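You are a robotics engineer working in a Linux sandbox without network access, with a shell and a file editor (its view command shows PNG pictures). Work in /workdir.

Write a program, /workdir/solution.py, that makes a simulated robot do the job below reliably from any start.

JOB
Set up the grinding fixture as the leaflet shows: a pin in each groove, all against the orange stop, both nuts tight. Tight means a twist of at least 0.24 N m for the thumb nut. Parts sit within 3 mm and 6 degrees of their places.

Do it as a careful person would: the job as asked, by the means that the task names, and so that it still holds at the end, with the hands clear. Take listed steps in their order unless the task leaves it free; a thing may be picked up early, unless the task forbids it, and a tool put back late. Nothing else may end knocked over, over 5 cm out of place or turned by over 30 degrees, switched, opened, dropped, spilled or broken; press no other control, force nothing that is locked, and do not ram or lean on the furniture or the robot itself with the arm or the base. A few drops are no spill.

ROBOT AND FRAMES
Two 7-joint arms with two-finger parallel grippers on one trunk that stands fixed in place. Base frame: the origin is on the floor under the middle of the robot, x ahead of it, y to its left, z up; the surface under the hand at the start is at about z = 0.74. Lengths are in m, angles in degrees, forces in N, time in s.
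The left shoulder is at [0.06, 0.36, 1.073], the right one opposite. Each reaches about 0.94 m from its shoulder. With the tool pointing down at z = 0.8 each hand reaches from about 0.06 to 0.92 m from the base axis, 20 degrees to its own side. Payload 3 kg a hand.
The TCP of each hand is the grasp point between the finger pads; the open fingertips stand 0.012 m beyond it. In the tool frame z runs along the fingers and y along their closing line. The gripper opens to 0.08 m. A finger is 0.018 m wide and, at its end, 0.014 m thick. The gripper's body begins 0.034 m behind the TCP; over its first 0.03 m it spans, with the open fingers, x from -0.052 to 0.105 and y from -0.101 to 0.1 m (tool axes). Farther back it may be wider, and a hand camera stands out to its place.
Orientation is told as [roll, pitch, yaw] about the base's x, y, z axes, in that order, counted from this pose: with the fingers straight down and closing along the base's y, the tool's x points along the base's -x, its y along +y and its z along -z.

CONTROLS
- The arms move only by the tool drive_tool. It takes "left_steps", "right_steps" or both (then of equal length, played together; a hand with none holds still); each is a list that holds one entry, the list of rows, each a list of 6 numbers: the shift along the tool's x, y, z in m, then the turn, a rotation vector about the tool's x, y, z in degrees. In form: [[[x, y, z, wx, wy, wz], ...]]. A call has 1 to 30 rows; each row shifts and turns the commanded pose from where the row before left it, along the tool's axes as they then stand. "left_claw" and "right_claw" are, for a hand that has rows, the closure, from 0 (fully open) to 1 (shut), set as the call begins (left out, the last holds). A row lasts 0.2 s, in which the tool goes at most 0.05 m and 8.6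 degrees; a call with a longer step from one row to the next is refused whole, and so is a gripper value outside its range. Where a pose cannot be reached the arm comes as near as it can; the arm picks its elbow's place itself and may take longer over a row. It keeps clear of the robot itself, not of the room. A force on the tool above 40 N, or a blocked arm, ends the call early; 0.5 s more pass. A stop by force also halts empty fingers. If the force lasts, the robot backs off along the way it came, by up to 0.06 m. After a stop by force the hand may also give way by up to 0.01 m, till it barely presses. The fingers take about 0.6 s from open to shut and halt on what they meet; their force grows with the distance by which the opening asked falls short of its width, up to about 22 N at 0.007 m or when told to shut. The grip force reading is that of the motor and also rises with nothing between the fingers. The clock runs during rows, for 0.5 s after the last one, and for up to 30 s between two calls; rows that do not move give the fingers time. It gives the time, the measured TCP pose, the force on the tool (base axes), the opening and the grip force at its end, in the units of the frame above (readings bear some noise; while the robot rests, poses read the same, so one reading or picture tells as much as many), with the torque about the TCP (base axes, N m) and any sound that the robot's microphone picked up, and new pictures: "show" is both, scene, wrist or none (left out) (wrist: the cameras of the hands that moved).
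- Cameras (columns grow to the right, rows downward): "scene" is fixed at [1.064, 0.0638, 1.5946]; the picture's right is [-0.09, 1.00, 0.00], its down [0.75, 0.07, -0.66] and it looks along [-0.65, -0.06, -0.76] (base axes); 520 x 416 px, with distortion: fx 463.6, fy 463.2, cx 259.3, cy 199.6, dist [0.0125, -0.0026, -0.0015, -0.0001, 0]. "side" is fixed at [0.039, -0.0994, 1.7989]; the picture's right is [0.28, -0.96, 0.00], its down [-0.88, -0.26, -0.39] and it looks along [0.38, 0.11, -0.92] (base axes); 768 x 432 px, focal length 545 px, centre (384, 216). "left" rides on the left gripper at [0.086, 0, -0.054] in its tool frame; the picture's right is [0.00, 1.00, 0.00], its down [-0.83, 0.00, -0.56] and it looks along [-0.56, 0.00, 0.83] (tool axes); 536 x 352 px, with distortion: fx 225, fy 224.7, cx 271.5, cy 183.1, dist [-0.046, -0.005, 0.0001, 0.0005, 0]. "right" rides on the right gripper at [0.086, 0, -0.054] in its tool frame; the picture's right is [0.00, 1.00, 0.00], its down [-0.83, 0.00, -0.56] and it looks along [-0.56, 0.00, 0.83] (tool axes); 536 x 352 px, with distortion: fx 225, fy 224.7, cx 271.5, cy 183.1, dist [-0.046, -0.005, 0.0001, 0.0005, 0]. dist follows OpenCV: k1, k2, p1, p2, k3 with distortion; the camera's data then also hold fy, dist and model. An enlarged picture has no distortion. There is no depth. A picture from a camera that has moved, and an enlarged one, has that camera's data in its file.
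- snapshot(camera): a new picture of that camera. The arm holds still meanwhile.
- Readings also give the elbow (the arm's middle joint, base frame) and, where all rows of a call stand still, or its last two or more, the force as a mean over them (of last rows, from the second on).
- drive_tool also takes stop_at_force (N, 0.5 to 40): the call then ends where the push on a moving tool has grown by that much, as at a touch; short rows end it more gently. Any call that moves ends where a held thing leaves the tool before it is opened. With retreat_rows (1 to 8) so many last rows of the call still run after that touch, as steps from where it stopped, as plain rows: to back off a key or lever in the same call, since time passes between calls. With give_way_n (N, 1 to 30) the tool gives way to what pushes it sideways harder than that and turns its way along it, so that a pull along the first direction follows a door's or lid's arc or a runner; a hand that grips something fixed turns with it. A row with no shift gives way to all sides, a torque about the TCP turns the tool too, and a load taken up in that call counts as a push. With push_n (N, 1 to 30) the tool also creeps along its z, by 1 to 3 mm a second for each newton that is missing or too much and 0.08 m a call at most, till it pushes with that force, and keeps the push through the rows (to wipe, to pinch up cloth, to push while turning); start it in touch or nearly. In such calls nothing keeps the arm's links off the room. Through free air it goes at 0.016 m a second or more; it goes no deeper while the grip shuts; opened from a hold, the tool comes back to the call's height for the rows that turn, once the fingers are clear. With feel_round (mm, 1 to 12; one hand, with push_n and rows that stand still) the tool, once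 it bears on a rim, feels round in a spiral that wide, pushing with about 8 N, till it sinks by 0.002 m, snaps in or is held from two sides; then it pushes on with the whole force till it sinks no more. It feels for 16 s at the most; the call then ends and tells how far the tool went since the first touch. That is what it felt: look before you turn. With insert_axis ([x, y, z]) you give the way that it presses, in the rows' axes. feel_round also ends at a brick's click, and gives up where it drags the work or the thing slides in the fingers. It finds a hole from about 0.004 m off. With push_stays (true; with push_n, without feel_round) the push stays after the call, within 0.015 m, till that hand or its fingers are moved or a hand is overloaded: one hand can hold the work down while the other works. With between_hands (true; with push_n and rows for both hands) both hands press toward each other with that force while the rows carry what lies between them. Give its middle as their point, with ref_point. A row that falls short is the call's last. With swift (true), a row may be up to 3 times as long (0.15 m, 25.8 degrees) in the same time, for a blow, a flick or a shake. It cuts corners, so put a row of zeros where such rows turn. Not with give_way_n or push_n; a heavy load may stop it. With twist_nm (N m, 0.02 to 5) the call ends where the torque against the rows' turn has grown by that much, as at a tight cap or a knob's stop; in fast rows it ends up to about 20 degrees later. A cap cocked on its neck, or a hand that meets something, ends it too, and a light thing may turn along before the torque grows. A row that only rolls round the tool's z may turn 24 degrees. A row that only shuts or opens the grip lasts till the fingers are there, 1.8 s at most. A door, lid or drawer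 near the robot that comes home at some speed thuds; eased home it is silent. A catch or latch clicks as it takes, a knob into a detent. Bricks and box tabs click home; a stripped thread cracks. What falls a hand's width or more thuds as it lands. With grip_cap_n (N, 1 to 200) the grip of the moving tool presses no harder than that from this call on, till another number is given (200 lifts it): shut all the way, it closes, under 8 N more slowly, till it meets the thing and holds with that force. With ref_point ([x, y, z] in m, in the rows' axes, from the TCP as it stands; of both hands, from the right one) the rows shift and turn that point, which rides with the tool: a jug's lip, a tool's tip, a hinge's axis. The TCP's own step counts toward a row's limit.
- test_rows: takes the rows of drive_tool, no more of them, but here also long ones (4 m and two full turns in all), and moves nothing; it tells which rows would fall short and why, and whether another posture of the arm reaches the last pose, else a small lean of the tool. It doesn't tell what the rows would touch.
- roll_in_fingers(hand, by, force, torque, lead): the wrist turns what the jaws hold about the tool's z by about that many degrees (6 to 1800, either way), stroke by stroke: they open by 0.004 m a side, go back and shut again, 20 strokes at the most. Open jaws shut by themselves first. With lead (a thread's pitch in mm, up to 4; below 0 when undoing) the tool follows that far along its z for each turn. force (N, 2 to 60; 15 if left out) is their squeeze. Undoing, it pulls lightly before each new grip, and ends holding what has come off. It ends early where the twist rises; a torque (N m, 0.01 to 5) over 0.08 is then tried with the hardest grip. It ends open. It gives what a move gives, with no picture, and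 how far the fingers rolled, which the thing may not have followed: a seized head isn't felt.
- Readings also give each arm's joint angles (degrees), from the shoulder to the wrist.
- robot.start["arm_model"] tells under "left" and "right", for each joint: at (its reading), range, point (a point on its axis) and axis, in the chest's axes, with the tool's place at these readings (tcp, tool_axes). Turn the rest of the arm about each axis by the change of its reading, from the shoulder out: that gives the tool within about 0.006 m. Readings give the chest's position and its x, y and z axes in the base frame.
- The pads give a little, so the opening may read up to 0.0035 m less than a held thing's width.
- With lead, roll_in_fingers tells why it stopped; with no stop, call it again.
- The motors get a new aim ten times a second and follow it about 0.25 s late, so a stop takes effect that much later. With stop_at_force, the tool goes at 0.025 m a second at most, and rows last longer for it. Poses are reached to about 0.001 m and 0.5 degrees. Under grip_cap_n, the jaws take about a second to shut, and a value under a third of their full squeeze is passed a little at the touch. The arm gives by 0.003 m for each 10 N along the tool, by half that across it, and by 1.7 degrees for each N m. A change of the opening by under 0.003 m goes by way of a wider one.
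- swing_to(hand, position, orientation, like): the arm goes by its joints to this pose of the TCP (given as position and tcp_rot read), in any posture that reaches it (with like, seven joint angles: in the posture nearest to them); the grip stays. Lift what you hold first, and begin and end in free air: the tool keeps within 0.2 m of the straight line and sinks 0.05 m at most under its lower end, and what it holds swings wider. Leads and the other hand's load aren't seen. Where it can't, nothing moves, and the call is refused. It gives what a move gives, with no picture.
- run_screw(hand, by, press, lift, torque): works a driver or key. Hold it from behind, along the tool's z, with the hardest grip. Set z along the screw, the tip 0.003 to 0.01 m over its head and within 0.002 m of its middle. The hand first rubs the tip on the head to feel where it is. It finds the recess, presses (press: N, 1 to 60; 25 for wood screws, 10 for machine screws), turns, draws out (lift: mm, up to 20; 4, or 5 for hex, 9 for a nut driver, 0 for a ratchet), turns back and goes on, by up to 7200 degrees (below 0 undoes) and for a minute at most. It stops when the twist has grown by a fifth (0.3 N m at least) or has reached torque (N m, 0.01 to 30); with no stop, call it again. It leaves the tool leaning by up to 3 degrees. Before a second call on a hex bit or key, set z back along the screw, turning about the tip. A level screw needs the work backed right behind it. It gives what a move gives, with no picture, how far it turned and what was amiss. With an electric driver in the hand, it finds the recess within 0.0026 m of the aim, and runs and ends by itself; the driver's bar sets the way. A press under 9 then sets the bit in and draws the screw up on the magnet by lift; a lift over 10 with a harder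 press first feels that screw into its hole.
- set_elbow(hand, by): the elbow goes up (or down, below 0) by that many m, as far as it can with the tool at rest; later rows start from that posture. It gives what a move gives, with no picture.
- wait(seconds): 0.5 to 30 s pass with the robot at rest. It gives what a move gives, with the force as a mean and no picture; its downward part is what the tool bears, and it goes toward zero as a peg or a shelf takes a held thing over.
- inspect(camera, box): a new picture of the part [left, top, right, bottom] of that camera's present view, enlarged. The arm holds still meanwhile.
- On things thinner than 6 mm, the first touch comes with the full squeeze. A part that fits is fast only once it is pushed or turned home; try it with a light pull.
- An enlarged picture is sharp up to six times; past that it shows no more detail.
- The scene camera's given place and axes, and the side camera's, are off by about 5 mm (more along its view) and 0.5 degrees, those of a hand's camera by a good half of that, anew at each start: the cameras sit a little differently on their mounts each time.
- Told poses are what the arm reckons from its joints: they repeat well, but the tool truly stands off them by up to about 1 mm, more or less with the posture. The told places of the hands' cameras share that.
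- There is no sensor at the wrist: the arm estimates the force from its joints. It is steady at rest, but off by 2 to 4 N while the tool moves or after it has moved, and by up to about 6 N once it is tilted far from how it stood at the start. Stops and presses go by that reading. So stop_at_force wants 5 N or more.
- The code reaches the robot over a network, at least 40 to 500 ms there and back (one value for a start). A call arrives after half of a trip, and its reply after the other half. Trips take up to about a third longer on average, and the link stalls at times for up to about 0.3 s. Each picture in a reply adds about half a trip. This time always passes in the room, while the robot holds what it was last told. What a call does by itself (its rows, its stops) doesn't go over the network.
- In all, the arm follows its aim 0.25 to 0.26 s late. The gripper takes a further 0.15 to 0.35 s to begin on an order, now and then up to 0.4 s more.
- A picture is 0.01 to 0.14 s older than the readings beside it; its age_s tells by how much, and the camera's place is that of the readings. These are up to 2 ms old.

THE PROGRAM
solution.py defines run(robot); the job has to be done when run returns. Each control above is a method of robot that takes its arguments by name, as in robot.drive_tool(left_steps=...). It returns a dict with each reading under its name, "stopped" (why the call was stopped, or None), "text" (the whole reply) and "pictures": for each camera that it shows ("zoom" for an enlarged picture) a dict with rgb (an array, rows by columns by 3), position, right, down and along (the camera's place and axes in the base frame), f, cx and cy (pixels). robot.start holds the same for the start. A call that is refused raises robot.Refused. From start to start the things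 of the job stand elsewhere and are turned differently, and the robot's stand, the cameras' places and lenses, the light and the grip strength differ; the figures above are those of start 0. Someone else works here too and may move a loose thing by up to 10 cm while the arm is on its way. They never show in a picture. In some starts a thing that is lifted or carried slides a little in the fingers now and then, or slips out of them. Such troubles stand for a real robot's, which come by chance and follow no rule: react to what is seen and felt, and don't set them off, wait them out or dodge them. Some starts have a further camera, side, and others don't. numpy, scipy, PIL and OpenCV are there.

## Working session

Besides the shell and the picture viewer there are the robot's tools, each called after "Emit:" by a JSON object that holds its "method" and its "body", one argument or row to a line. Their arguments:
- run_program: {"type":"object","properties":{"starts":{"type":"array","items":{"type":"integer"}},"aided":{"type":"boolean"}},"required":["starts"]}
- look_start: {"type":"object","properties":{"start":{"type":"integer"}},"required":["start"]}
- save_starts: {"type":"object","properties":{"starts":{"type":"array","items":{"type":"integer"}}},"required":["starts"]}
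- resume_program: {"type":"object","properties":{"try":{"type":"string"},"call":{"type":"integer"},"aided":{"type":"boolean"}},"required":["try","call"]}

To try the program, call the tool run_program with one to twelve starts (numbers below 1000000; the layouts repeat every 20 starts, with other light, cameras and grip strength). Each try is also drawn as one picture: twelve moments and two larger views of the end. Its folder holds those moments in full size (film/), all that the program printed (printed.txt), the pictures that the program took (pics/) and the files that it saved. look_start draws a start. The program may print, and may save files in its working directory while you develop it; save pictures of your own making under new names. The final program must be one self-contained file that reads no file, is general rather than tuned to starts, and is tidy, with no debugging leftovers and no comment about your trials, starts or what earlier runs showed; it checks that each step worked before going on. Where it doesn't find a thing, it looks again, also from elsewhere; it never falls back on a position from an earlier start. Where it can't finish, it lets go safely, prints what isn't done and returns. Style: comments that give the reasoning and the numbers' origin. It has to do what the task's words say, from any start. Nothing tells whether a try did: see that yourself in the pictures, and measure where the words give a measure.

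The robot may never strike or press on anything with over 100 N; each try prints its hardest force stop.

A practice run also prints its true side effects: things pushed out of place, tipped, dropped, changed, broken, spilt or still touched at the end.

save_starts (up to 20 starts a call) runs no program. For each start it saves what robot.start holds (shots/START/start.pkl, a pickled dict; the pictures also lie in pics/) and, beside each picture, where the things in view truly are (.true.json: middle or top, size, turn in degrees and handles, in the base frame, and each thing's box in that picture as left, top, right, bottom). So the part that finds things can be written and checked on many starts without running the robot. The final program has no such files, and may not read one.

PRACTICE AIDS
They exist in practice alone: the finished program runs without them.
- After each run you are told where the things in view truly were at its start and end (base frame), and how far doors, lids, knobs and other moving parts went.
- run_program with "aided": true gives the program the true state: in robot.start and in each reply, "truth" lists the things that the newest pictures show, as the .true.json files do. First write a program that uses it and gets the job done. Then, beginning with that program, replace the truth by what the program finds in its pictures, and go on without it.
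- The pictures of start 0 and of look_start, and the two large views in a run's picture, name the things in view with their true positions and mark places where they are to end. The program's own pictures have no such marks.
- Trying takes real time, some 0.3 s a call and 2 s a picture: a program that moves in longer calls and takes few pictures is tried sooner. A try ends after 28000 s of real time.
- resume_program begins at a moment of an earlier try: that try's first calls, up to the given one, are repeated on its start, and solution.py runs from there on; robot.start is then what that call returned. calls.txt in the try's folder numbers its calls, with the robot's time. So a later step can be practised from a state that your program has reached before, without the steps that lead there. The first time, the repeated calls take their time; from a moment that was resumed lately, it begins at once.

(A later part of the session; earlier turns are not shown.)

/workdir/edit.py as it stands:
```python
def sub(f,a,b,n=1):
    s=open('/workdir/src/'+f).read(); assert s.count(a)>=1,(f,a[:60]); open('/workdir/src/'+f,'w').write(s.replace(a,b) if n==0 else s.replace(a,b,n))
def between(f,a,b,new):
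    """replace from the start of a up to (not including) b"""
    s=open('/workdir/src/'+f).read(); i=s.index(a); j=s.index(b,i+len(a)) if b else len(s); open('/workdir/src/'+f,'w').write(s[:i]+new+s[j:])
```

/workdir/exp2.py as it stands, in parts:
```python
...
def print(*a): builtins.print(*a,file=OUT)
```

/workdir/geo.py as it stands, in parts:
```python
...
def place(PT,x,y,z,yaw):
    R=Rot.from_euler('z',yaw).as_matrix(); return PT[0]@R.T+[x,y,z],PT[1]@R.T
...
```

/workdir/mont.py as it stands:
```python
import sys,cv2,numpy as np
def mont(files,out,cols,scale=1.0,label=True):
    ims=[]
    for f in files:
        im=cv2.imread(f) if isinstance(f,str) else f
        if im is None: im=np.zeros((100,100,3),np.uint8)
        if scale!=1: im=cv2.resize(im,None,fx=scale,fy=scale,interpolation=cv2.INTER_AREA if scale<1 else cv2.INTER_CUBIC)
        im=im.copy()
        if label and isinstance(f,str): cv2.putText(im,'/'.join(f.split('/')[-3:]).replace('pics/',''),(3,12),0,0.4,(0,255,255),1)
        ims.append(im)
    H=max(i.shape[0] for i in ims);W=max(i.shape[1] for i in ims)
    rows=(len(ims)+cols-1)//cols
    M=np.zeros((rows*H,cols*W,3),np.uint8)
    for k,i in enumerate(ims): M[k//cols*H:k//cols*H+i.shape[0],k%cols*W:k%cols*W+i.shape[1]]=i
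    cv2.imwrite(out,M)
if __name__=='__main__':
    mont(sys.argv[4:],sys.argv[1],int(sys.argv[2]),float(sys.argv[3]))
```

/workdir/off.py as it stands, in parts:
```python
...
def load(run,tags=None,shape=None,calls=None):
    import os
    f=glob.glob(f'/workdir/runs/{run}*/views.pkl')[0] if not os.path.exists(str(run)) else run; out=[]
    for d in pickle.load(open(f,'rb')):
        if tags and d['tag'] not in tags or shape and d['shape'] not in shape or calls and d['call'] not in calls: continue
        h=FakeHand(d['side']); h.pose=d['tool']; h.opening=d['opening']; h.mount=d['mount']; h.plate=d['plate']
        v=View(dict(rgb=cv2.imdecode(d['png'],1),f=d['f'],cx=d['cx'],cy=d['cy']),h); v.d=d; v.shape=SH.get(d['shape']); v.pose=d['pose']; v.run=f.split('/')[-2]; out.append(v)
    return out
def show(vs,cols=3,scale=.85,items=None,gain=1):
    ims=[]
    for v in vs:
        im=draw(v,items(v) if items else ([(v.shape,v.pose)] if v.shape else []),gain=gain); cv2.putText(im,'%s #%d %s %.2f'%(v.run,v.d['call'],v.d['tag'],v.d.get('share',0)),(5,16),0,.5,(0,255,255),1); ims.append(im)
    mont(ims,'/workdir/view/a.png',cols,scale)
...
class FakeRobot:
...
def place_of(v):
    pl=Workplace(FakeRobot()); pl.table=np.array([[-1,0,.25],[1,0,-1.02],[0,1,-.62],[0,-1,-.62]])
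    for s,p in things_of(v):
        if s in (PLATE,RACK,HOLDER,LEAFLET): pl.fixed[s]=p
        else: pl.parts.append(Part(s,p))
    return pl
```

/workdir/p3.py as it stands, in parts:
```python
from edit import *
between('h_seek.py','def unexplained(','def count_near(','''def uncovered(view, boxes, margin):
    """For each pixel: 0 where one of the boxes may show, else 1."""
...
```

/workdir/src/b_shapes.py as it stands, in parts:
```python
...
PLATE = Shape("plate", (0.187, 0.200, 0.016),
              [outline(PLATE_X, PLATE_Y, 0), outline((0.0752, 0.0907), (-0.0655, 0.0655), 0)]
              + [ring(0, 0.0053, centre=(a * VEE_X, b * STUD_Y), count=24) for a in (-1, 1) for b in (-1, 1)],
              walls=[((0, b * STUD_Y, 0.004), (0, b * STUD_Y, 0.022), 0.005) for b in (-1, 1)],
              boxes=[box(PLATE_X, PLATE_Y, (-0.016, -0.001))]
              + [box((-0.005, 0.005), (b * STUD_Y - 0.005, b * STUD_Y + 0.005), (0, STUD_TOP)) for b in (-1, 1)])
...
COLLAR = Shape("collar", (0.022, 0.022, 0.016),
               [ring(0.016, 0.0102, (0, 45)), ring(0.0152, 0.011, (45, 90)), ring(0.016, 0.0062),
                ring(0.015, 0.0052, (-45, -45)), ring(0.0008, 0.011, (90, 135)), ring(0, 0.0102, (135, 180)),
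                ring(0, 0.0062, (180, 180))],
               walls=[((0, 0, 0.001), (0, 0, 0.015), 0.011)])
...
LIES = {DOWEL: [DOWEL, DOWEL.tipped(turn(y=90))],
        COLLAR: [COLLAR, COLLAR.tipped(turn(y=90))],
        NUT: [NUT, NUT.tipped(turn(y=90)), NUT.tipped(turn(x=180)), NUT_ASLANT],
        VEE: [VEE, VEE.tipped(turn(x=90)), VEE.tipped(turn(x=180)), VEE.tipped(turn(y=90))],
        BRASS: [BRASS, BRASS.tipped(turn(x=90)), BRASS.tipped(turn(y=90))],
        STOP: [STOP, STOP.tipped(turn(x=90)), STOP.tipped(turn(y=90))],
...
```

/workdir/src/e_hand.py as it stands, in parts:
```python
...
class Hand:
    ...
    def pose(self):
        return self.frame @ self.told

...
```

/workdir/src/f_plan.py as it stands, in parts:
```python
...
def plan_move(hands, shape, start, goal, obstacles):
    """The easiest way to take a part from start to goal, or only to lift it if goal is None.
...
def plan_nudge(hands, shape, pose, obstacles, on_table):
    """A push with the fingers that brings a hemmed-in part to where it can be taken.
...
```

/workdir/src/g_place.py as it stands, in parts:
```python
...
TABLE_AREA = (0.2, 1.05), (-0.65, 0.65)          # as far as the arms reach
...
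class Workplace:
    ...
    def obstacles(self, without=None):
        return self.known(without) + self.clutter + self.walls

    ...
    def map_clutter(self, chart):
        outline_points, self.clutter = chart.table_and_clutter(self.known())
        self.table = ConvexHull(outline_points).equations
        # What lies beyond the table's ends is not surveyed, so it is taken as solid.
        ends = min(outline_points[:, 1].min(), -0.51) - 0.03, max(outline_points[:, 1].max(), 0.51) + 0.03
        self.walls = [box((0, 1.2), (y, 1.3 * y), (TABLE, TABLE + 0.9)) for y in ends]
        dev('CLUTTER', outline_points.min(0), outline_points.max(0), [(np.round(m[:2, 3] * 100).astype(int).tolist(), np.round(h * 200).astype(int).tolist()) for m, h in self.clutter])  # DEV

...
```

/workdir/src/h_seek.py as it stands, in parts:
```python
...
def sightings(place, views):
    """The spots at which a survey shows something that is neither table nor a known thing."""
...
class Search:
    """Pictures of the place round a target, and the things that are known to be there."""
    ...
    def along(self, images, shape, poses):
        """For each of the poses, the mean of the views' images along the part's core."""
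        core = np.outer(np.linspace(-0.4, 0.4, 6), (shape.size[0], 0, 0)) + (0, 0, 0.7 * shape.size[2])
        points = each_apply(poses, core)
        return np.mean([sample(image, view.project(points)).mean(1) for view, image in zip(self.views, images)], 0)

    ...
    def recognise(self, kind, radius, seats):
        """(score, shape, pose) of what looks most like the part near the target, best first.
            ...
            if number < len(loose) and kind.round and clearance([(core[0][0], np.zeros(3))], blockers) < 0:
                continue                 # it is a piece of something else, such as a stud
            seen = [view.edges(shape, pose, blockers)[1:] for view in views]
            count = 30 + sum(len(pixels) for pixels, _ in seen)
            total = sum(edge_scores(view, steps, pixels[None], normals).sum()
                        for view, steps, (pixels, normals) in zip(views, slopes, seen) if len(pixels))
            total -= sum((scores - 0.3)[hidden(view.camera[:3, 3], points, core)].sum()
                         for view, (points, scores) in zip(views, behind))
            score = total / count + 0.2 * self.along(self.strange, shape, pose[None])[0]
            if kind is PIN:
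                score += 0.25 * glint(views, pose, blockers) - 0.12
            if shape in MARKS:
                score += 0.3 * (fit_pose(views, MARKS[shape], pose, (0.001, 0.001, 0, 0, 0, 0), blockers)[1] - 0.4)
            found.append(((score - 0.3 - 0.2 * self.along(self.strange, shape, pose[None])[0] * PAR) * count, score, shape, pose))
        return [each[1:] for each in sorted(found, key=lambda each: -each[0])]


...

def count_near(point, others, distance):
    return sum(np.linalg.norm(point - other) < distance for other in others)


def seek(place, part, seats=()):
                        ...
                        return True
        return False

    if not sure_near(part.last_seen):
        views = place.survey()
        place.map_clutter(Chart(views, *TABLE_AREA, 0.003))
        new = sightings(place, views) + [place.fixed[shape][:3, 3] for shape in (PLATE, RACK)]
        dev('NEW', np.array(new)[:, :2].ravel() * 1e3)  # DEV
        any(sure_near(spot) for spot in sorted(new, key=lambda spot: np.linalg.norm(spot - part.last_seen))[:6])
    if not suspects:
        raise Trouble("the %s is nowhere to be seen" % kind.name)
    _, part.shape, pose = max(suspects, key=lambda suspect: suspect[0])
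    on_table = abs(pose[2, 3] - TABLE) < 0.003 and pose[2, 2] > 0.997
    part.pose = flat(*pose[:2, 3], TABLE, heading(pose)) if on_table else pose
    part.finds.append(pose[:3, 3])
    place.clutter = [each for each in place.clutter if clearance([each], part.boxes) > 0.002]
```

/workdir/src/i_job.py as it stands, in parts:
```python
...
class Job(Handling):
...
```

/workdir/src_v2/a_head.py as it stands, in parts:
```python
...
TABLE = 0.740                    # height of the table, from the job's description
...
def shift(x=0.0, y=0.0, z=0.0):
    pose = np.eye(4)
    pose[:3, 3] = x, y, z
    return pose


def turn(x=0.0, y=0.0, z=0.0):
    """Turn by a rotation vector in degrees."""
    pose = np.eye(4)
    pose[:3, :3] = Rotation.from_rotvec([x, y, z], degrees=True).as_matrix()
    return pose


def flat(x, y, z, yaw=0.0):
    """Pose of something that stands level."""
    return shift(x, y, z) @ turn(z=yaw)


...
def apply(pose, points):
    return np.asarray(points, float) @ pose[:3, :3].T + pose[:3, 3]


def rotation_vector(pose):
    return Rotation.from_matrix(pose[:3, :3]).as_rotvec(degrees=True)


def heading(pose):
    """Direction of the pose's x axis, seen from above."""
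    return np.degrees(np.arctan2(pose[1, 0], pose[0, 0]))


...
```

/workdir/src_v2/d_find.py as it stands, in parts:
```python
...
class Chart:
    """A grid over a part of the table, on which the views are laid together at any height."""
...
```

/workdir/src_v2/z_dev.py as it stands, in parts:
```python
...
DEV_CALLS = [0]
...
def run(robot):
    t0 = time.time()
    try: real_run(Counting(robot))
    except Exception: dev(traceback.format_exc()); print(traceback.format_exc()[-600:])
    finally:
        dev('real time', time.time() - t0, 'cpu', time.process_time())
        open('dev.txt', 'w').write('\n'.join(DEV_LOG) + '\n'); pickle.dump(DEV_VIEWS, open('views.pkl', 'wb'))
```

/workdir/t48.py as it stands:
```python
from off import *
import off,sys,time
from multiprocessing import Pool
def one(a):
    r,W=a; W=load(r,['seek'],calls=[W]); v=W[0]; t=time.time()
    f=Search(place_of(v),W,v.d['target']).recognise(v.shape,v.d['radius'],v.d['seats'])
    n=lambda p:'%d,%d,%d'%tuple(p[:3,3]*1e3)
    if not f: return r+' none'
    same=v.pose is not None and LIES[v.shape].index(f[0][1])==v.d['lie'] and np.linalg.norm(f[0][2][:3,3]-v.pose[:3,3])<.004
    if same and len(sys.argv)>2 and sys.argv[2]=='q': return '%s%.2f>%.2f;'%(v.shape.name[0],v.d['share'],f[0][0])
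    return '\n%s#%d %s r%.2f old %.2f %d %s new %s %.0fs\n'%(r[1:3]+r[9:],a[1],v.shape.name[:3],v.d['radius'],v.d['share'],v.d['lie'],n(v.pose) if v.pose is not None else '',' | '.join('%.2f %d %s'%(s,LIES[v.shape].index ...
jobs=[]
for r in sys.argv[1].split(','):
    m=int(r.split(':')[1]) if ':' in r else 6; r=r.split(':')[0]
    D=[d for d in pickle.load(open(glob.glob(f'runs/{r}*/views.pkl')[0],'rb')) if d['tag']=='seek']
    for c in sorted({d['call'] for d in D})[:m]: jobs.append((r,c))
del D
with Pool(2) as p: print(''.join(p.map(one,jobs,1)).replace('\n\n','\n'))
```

```bash
cd /workdir && cat > p4.py <<'E'
from edit import *
sub('h_seek.py','''            score = total / count + 0.2 * self.along(self.strange, shape, pose[None])[0]
''','''            score = total / count
''')
between('h_seek.py','            found.append(((score - 0.3 - 0.2','def count_near(','''            found.append((score, count, 0.2 * self.along(self.strange, shape, pose[None])[0], shape, pose))
        most = max((each[1] for each in found), default=1)
        found.sort(key=lambda each: (0.3 - each[0]) * each[1] / most - each[2])
        return [(score + strange, shape, pose) for score, _, strange, shape, pose in found]


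''')
E
python3 p4.py; grep -n "EDGES dowel\|PLAN dowel\|LOOK. dowel\|TROUB\|SEEK dow" runs/027_start105/dev.txt | head -14 | cut -c1-150;  timeout 570 python3 t48.py 023_start:12,023_start3:10,023_start7:10,023_start9:8,024_start38:14,024_start24:12,024_start26:12,025_start52:10,026_start49:8,026_start55:8 q
```

```text
30:EDGES dowel holder 0.960 [0.8668393896492044, 0.8070445853565592] [491.02 214.  ] 90.006
31:EDGES dowel holder 0.604 [0.281859303450909, 0.2702157665859438] [911.81 378.03] 91.988
32:EDGES dowel holder 0.541 [0.4253151520792261, 0.35961574469071583] [ 642.86 -254.76] 104.000
33:EDGES dowel holder 0.487 [0.5056486962692316, 0.3869214938809137] [ 730.67 -369.77] 97.350
57:EDGES dowel 0.962 [0.7638955979367102, 0.7241952655628111] [510.5  -9.5] 0.000
58:EDGES dowel 0.955 [0.8052566987875782, 0.5283212396001744] [422.  49.] 0.000
59:EDGES dowel 0.913 [0.6174530159439848, 0.5213490904065362] [ 531.5 -166. ] 0.000
60:EDGES dowel 0.883 [0.5424187620194306, 0.6250239188238561] [600. 119.] 0.000
61:EDGES dowel 0.753 [0.13778824079677493, 0.0679358094709658] [971.  458.5] 0.000
62:EDGES dowel 0.717 [0.23596641266920862, 0.20880674776803357] [875.  440.5] 0.000
63:EDGES dowel 0.679 [0.061406660894324776, 0.2725195526596914] [ 899. -248.] 0.000
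65:PLAN dowel right 3.181 [ 0.    0.   30.89] lean 30.000 at [ 531.5 -166.   740. ]
69:LOOK1 dowel 0.543 [-6.97 -1.11 -0.  ][-0. -0.  0.]
71:LOOK2 dowel 0.242 [-0.04  0.04 -0.  ][-0.  0.  0.]
d0.60>0.60;d0.64>0.64;b0.80>0.99;b0.78>0.98;c0.84>1.00;c0.77>0.93;t0.66>0.83;t0.65>0.83;
233#275 pin r0.12 old 0.45 0 379,-112,737 new 0.66 0 367,-99,737 | 0.65 0 376,-107,738 4s
p0.45>0.84;
233#336 pin r0.12 old 0.37 0 618,231,757 new 0.33 0 635,139,762 | 0.28 0 630,143,764 8s
233#343 pin r0.04 old 0.38 0 623,231,759 new 0.24 0 624,230,763 | 0.24 0 620,231,759 2s
233#374 pin r0.12 old 0.46 0 619,231,757 new 0.41 0 638,138,762 | 0.34 0 635,140,759 8s
p0.41>0.27;
233#412 pin r0.12 old 0.45 0 619,229,760 new 0.45 0 638,140,757 | 0.44 0 642,139,763 8s
p0.45>0.31;
233#450 pin r0.12 old 0.44 0 618,228,762 new 0.53 0 646,138,762 | 0.52 0 642,141,758 8s
p0.39>0.25;d0.41>0.61;d0.51>0.71;v0.64>0.80;v0.66>0.87;
237#259 vee r0.12 old 0.61 0 604,-16,738 new 0.90 2 604,-16,737 | 0.80 1 604,-16,740 11s
237#268 vee r0.04 old 0.61 0 604,-16,739 new 0.91 2 604,-16,739 | 0.69 0 604,-16,739 4s
s0.72>0.80;s0.77>0.86;s0.69>0.87;s0.72>0.92;d0.47>0.67;d0.55>0.75;v0.61>0.81;v0.61>0.83;c0.78>0.95;c0.75>0.90;d0.45>0.65;d0.51>0.71;b0.76>0.96;b0.77>0.96;c0.76>0.90;c0.78>0.91;
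2438#571 thu r0.12 old 0.52 2 561,213,741 new 0.74 3 556,214,740 | 0.73 3 557,213,739 4s
2438#578 thu r0.02 old 0.43 2 560,213,741 new 0.77 3 556,216,741 | 0.77 3 556,214,741 2s
t0.34>0.17;t0.37>0.13;
2438#633 thu r0.12 old 0.54 2 558,212,738 new 0.77 3 556,215,740 | 0.75 3 556,216,740 4s
2438#640 thu r0.02 old 0.42 2 559,213,740 new 0.78 3 556,214,740 | 0.77 3 556,216,741 2s
2438#647 thu r0.02 old 0.36 1 632,139,781 new 0.11 1 632,142,756 | 0.11 1 634,144,779 2s
t0.34>0.24;
2424#72 dow r0.12 old 0.54 0 630,-51,755 new 0.57 1 603,-137,738 | 0.57 1 603,-137,738 3s
d0.41>0.40;d0.45>0.58;
2424#96 dow r0.02 old 0.31 1 629,-61,752 new 0.30 1 639,-59,753 | 0.30 1 629,-61,752 1s
2424#136 dow r0.12 old 0.51 0 630,-51,758 new 0.56 1 604,-137,739 | 0.56 1 604,-137,738 3s
d0.37>0.37;d0.48>0.63;
2424#159 dow r0.02 old 0.31 1 639,-60,752 new 0.31 0 620,-55,752 | 0.30 0 628,-70,753 1s
2424#190 dow r0.12 old 0.42 0 630,-52,761 new 0.28 0 628,94,753 | 0.27 1 627,-63,751 5s
d0.36>0.37;d0.28>0.27;d0.39>0.33;s0.75>0.95;s0.77>0.97;b0.71>0.89;b0.80>0.98;
2426#425 pin r0.12 old 0.51 0 728,-50,779 new 0.37 0 730,-65,780 | 0.36 0 728,-50,779 11s
p0.48>0.63;p0.50>0.34;
2426#448 pin r0.04 old 0.46 0 729,-19,778 new 0.50 0 738,-53,779 | 0.29 0 720,-44,773 3s
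p0.52>0.61;
2426#480 pin r0.12 old 0.50 0 728,-49,778 new 0.38 0 728,-18,782 | 0.34 0 728,-49,776 12s
2426#487 pin r0.04 old 0.44 0 733,-15,778 new 0.30 0 720,-44,780 | 0.28 0 733,-28,779 3s
2426#494 pin r0.04 old 0.51 0 728,-18,777 new 0.61 0 723,-47,777 | 0.60 0 728,-18,777 3s
s0.76>0.96;s0.75>0.95;
2552#283 pin r0.12 old 0.34 0 682,208,759 new 0.41 0 644,190,769 | 0.22 0 682,208,759 7s
2552#290 pin r0.04 old 0.34 0 682,209,760 new 0.32 0 654,188,768 | 0.24 0 648,208,763 2s
p0.36>0.49;p0.34>0.23;
2552#333 pin r0.12 old 0.31 0 578,-85,772 new 0.26 0 579,-108,774 | 0.20 0 578,-84,773 10s
2552#341 pin r0.04 old 0.31 0 583,-106,779 new 0.34 0 584,-105,776 | 0.32 0 581,-83,778 3s
2552#350 pin r0.04 old 0.32 0 583,-89,780 new 0.43 0 572,-85,774 | 0.21 0 583,-107,779 3s
p0.33>0.23;d0.46>0.64;d0.55>0.75;c0.75>0.91;c0.73>0.87;t0.46>0.65;t0.55>0.74;v0.67>1.03;v0.67>1.03;s0.63>0.63;s0.72>0.72;b0.78>0.98;b0.77>0.97;b0.78>0.98;b0.80>0.99;
```

```bash
cd /workdir && cat > t49.py <<'E'
from off import *
import sys,time
for r in ('027_start117','027_start111','024_start24','025_start52','026_start43','026_start41'):
    D=pickle.load(open(f'runs/{r}/views.pkl','rb'))
    sc=sorted({d['call'] for d in D if d['tag']=='survey'}); kc=sorted({d['call'] for d in D if d['tag']=='seek'}); del D
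    sc=[c for c in sc if c>kc[0]]
    for c in sc[:2]:
        k=max(x for x in kc if x<c)
        v=load(r,['seek'],calls=[k])[0]; pl=place_of(v); V=load(r,['survey'],calls=[c]); t=time.time()
        pl.map_clutter(Chart(V,*TABLE_AREA,0.003))
        print(r,c,v.shape.name,[np.round(p[:2]*1e3).astype(int).tolist() for p in sightings(pl,V)],'%.0fs'%(time.time()-t))
E
timeout 570 python3 t49.py
```

```text
027_start117 177 dowel [[562, 342], [902, 402], [902, -496], [1028, 208]] 1s
027_start117 362 dowel [[570, 334], [870, 400], [884, -488], [902, -408], [894, -574]] 1s
027_start111 217 vee bar [[760, -228], [758, -244], [780, -218], [792, -214], [802, -210], [830, -206], [880, -454], [1016, 348], [1030, -526]] 1s
027_start111 277 vee bar [[758, -222], [770, -212], [796, -196], [798, -320], [804, -370]] 1s
024_start24 181 dowel [[616, -140], [918, 446], [934, -426]] 1s
025_start52 327 pin [[942, 350], [950, -546]] 1s
025_start52 409 pin [[896, 346], [916, -526]] 1s
026_start43 169 vee bar [[618, -190], [942, 400], [952, -494]] 1s
026_start43 626 pin [[896, 398], [914, -484], [926, -404]] 1s
026_start41 535 pin [[690, -126], [708, -184], [742, -206], [968, 446], [976, -460], [996, -366]] 1s
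026_start41 592 pin [[694, -122], [924, 446], [936, -426]] 1s
```

```bash
cd /workdir && sed -i 's/part.last_seen))\[:6\])/part.last_seen))[:10])/' src/h_seek.py && tail -qn1 runs/027*/dev.txt | tr '\n' ';'; ls -l --time-style=+%H:%M runs/027*/dev.txt | awk '{print $6,$7}' | tr '\n' ' '; echo; grep -n "TROUBLE\|SEEK\|PLAN\|PUT\|NUDGE\|FORCED" runs/026_start41/dev.txt | grep -A40 "FORCED brass" | cut -c1-125
```

```text
real time 2389.918 cpu 93.570;real time 1874.969 cpu 73.530;real time 2384.260 cpu 103.677;real time 2133.690 cpu 73.583;real time 2101.826 cpu 73.991;real time 2012.592 cpu 72.053;real time 5090.697 cpu 854.752;real time 2681.959 cpu 168.486;real time 2552.565 cpu 98.015;real time 2853.407 cpu 320.972;08:18 runs/027_start101/dev.txt 08:10 runs/027_start104/dev.txt 08:18 runs/027_start105/dev.txt 08:14 runs/027_start106/dev.txt 08:13 runs/027_start107/dev.txt 08:13 runs/027_start110/dev.txt 09:03 runs/027_start111/dev.txt 08:24 runs/027_start113/dev.txt 08:22 runs/027_start114/dev.txt 08:27 runs/027_start117/dev.txt 
527:FORCED brass bar 22 34 [693.5  -74.35 816.34]
528:TROUBLE the brass bar slipped out of the fingers
554:SEEK stop [711.06  23.84 760.  ] 0.115 (0.49, 0, '[714.  24. 751.]') (0.41, 0, '[716.  13. 752.]') (0.36, 0, '[717.  25. 
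559:SEEK stop [714.8   23.61 771.85] 0.040 (0.57, 0, '[713.  24. 745.]') (0.56, 0, '[715.  24. 744.]') (0.56, 0, '[715.  24. 
567:SEEK pin [629.86 -30.75 760.  ] 0.115 (0.34, 0, '[616. -14. 777.]') (0.33, 0, '[612. -14. 772.]') (0.27, 0, '[615. -13. 7
575:SEEK pin [615.44 -14.04 780.41] 0.040 (0.48, 0, '[621. -12. 773.]') (0.3, 0, '[614. -15. 772.]') (0.27, 0, '[618. -14. 77
583:SEEK pin [628.67  55.93 777.01] 0.040 (0.36, 0, '[632.  77. 778.]') (0.31, 0, '[634.  58. 778.]') (0.31, 0, '[634.  56. 7
588:SEEK pin [630.52  31.46 780.02] 0.040 (0.33, 0, '[631.  36. 774.]') (0.19, 0, '[623.  59. 775.]') (0.18, 0, '[633.  55. 7
608:SEEK pin [629.36  24.26 760.  ] 0.115 (0.58, 0, '[620. -15. 775.]') (0.58, 0, '[613. -15. 777.]') (0.42, 0, '[620. -14. 7
615:SEEK pin [619.78 -14.97 778.54] 0.040 (0.52, 0, '[618. -14. 780.]') (0.29, 0, '[618. -13. 773.]') (0.24, 0, '[613. -13. 7
622:SEEK pin [630.18  -8.75 760.  ] 0.115 (0.13, 0, '[630.  -9. 773.]') (0.16, 0, '[630.  53. 779.]') (0.14, 0, '[630.  55. 7
629:SEEK pin [629.83  53.4  782.59] 0.040 (0.39, 0, '[622.  78. 775.]') (0.17, 0, '[631.  37. 777.]') (0.15, 0, '[631.  56. 7
645:SEEK pin [743.  16. 760.] 0.115 (0.21, 0, '[635.  59. 775.]') (0.15, 0, '[638.  16. 770.]') (0.05, 0, '[636.  38. 773.]')
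650:SEEK pin [634.83  59.26 778.38] 0.040 (0.37, 0, '[634.  35. 782.]') (0.16, 0, '[634.  40. 782.]') (0.16, 0, '[635.  37. 7
656:SEEK pin [ 697.59 -121.43  760.  ] 0.115 (0.2, 0, '[634. -47. 817.]') (0.17, 0, '[636. -31. 780.]') (0.15, 0, '[619. -58.
663:SEEK pin [635.78 -46.1  818.98] 0.040 (0.19, 0, '[610. -45. 774.]') (0.17, 0, '[613. -48. 773.]') (0.18, 0, '[619. -44. 7
670:SEEK pin [636.29 -30.93 783.41] 0.040 (0.12, 0, '[623. -12. 781.]') (0.15, 0, '[635. -13. 786.]') (0.14, 0, '[626.   9. 7
679:SEEK pin [617.76 262.53 760.  ] 0.115 (0.34, 0, '[651. 275. 747.]') (0.32, 0, '[652. 276. 750.]') (0.32, 0, '[654. 249. 7
684:SEEK pin [650.49 275.34 749.77] 0.040 (0.29, 0, '[653. 275. 746.]') (0.26, 0, '[656. 275. 747.]') (0.26, 0, '[653. 253. 7
690:SEEK pin [653.52 248.59 749.93] 0.040 (0.27, 0, '[654. 250. 746.]') (0.26, 0, '[654. 271. 747.]') (0.22, 0, '[656. 246. 7
691:SEEK pin [926.  446.5 760. ] 0.115
699:SEEK brass bar [693.5  -74.35 760.  ] 0.115 (0.58, 0, '[691. -71. 763.]') (0.52, 0, '[693. -71. 757.]') (0.44, 0, '[690. 
706:SEEK brass bar [692.98 -72.87 770.25] 0.040 (0.62, 0, '[691. -71. 764.]') (0.49, 0, '[693. -71. 757.]') (0.39, 0, '[689. 
707:PLAN pin left 6.080 [ 0.  0. 16.] lean 38.000 at [617.88 -14.09 779.84]
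718:PUT pin 0.305 1 [ 555. -125.  740.] 180.000
723:PLAN stop left 13.744 [24.    0.   47.38] lean -10.000 at [713.38  23.82 744.69]
730:PUT stop 0.317 1 [780. 125. 740.] 90.000
735:TROUBLE no hand can get at the pin
756:SEEK pin [622.25  78.43 760.  ] 0.115 (0.61, 0, '[631.   5. 777.]') (0.31, 0, '[627.   9. 780.]') (0.31, 0, '[630.  10. 7
761:SEEK pin [630.5    5.35 779.86] 0.040 (0.63, 0, '[632.   7. 780.]') (0.6, 0, '[633.   6. 777.]') (0.58, 0, '[625.   5. 78
767:SEEK pin [630.4   13.25 760.  ] 0.115 (0.35, 0, '[645. -33. 783.]') (0.28, 0, '[645. -31. 782.]') (0.18, 0, '[630.  13. 7
776:SEEK pin [644.31 -32.79 785.66] 0.040 (0.53, 0, '[645. -36. 779.]') (0.11, 0, '[636.   5. 783.]') (0.14, 0, '[629. -28. 7
777:PLAN pin left 7.676 [24.  0. 16.] lean 38.000 at [632.09   7.11 779.55]
789:PUT pin 1.394 3 [ 555. -175.  740.] 180.000
794:PLAN pin right 4.157 [24.    0.   14.38] lean 10.000 at [644.6  -36.32 779.28]
804:TROUBLE the fingers missed the pin
828:SEEK pin [645.86 -35.58 760.  ] 0.115 (0.3, 0, '[645. -36. 786.]') (0.18, 0, '[629.  44. 778.]') (0.14, 0, '[630.  30. 77
835:SEEK pin [644.1  -36.17 788.92] 0.040 (0.55, 0, '[644. -36. 778.]') (0.46, 0, '[647. -35. 786.]') (0.44, 0, '[634. -38. 7
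843:SEEK pin [629.16  44.15 781.21] 0.040 (0.38, 0, '[633.  77. 777.]') (0.19, 0, '[631.  56. 778.]') (0.19, 0, '[631.  50. 7
864:SEEK pin [629.36  24.26 760.  ] 0.115 (0.52, 0, '[645. -34. 781.]') (0.29, 0, '[644. -30. 788.]') (0.21, 0, '[640.  51. 7
872:SEEK pin [644.48 -34.07 784.53] 0.040 (0.49, 0, '[647. -35. 783.]') (0.44, 0, '[631. -39. 785.]') (0.31, 0, '[659. -33. 7
```

```bash
cd /workdir && grep -n "TROUBLE\|SEEK\|PLAN\|PUT\|NUDGE\|FORCED" runs/026_start57/dev.txt | grep -A5 "FORCED collar" | cut -c1-150; cat > t43.py <<'E'
from off import *
D=[d['call'] for d in pickle.load(open('runs/026_start57/views.pkl','rb')) if d['tag']=='seek' and d['shape']=='collar']
c=sorted(set(D))
V=load('026_start57',['seek'],calls=c[:2])
show([V[0],V[3],V[4]],3,.7,items=seek_items,gain=1)
v=V[3]; pl=place_of(v); j=Job(FakeRobot()); j.fixed,j.parts,j.table=pl.fixed,pl.parts,pl.table
shape=LIES[COLLAR][v.d['lie']]; print(v.d['lie'],v.pose[:3,3]-j.fixed[PLATE][:3,3],rotation_vector(v.pose))
print(plan_move(j.hands,shape,v.pose,None,j.obstacles()).cost, plan_nudge(j.hands,shape,v.pose,j.obstacles(),lambda p:True)[0].cost)
E
timeout 500 python3 t43.py
```

```text
559:FORCED collar 30 35 [517.87  23.63 847.84]
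560:TROUBLE the collar slipped out of the fingers
587:SEEK collar [517.87  23.63 760.  ] 0.115 (0.44, 0, '[516.  21. 787.]') (0.39, 1, '[565.  23. 778.]') (0.36, 1, '[563. -60. 780.]')
592:SEEK collar [508.05  19.67 788.58] 0.020 (0.44, 0, '[516.  20. 788.]') (0.37, 1, '[492.  23. 778.]') (0.35, 0, '[514.  20. 778.]')
597:SEEK collar [564.99  20.83 789.1 ] 0.020 (0.41, 1, '[566.  24. 778.]') (0.39, 1, '[566.   3. 779.]') (0.37, 1, '[570.   2. 775.]')
605:SEEK collar [563.48 -59.92 791.03] 0.020 (0.38, 1, '[567. -64. 777.]') (0.33, 1, '[567. -71. 777.]') (0.33, 1, '[567. -50. 778.]')
0 [-0.01  0.05  0.03] [  2.42 -76.51   1.82]
inf 15.623439424546675
```

View /workdir/view/a.png

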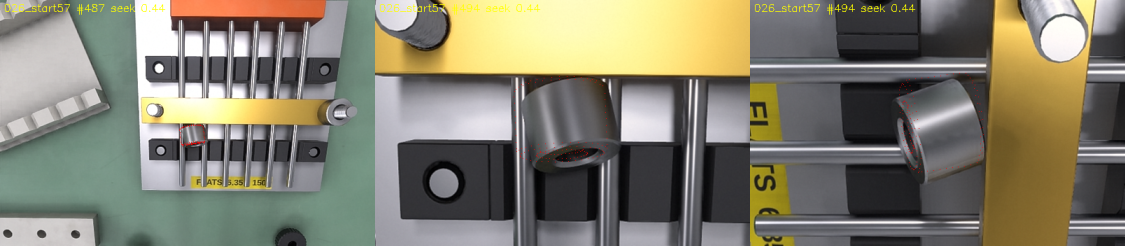

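```bash
cd /workdir && cat > p5.py <<'E'
from edit import *
sub('h_seek.py','''def count_near(''','''def settled(shape, pose):
    """The find as (shape, pose): level if it is on the table, and on its side if it is round and leans far."""
    if shape.round and pose[2, 2] < 0.6:
        middle, axis = apply(pose, (0, 0, shape.size[2] / 2)), (pose @ shape.upright)[:3, 2]
        yaw, pitch = np.degrees([np.arctan2(axis[1], axis[0]), -np.arcsin(axis[2])])
        shape = LIES[shape.kind][1]
        pose = flat(*middle, yaw) @ turn(y=pitch) @ shift(z=-shape.size[2] / 2)
    on_table = abs(pose[2, 3] - TABLE) < 0.003 and pose[2, 2] > 0.997
    return shape, flat(*pose[:2, 3], TABLE, heading(pose)) if on_table else pose


def count_near(''')
between('h_seek.py','    _, part.shape, pose = max(suspects','    place.clutter =','''    _, shape, pose = max(suspects, key=lambda suspect: suspect[0])
    part.finds.append(pose[:3, 3])
    part.shape, part.pose = settled(shape, pose)
''')
E
python3 p5.py; cat > t50.py <<'E'
from off import *
D=[d['call'] for d in pickle.load(open('runs/026_start57/views.pkl','rb')) if d['tag']=='seek' and d['shape']=='collar']
c=sorted(set(D))
for k in c[:3]:
    V=load('026_start57',['seek'],calls=[k]); v=V[0]; pl=place_of(v)
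    f=Search(pl,V,v.d['target']).recognise(COLLAR,v.d['radius'],[])
    print([(round(s,2),LIES[COLLAR].index(k),np.round(p[:3,3]*1e3).tolist(),round(p[2,2],2)) for s,k,p in f[:3]])
    shape,pose=settled(*f[0][1:]); print(pose[:3,3]*1e3,pose[2,2],plan_move(pl.hands,shape,pose,None,pl.obstacles()).cost)
E
timeout 500 python3 t50.py; cat >> x_drop.py <<'E'
_step = Job.step
def step(self):
    if DEV_CALLS[0] > 1250: raise RuntimeError('cap')
    _step(self)
Job.step = step
E
cat > x_cap.py <<'E'
_step = Job.step
def step(self):
    if DEV_CALLS[0] > 1250: raise RuntimeError('cap')
    _step(self)
Job.step = step
E
sed -i 's/print(traceback.format_exc()\[-600:\])/print(traceback.format_exc()[-200:])/' src/z_dev.py; python3 build.py x_drop.py
```

```text
[(np.float64(0.44), 0, [516.0, 21.0, 787.0], np.float64(0.22)), (np.float64(0.38), 1, [565.0, 23.0, 778.0], np.float64(0.99)), (np.float64(0.35), 1, [563.0, -60.0, 780.0], np.float64(1.0))]
[505.61  19.32 777.86] 0.9745732664696048 9.617896907763575
[(np.float64(0.43), 0, [516.0, 20.0, 788.0], np.float64(0.23)), (np.float64(0.39), 0, [514.0, 19.0, 779.0], np.float64(0.29)), (np.float64(0.36), 1, [492.0, 23.0, 778.0], np.float64(0.98))]
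[505.93  19.87 778.77] 0.9725313767415629 6.916448544684048
[(np.float64(0.41), 1, [566.0, 24.0, 778.0], np.float64(0.98)), (np.float64(0.39), 1, [566.0, 3.0, 779.0], np.float64(1.0)), (np.float64(0.37), 1, [570.0, 2.0, 775.0], np.float64(1.0))]
[566.3  23.6 778.1] 0.9842912913263092 inf
2294 lines
```

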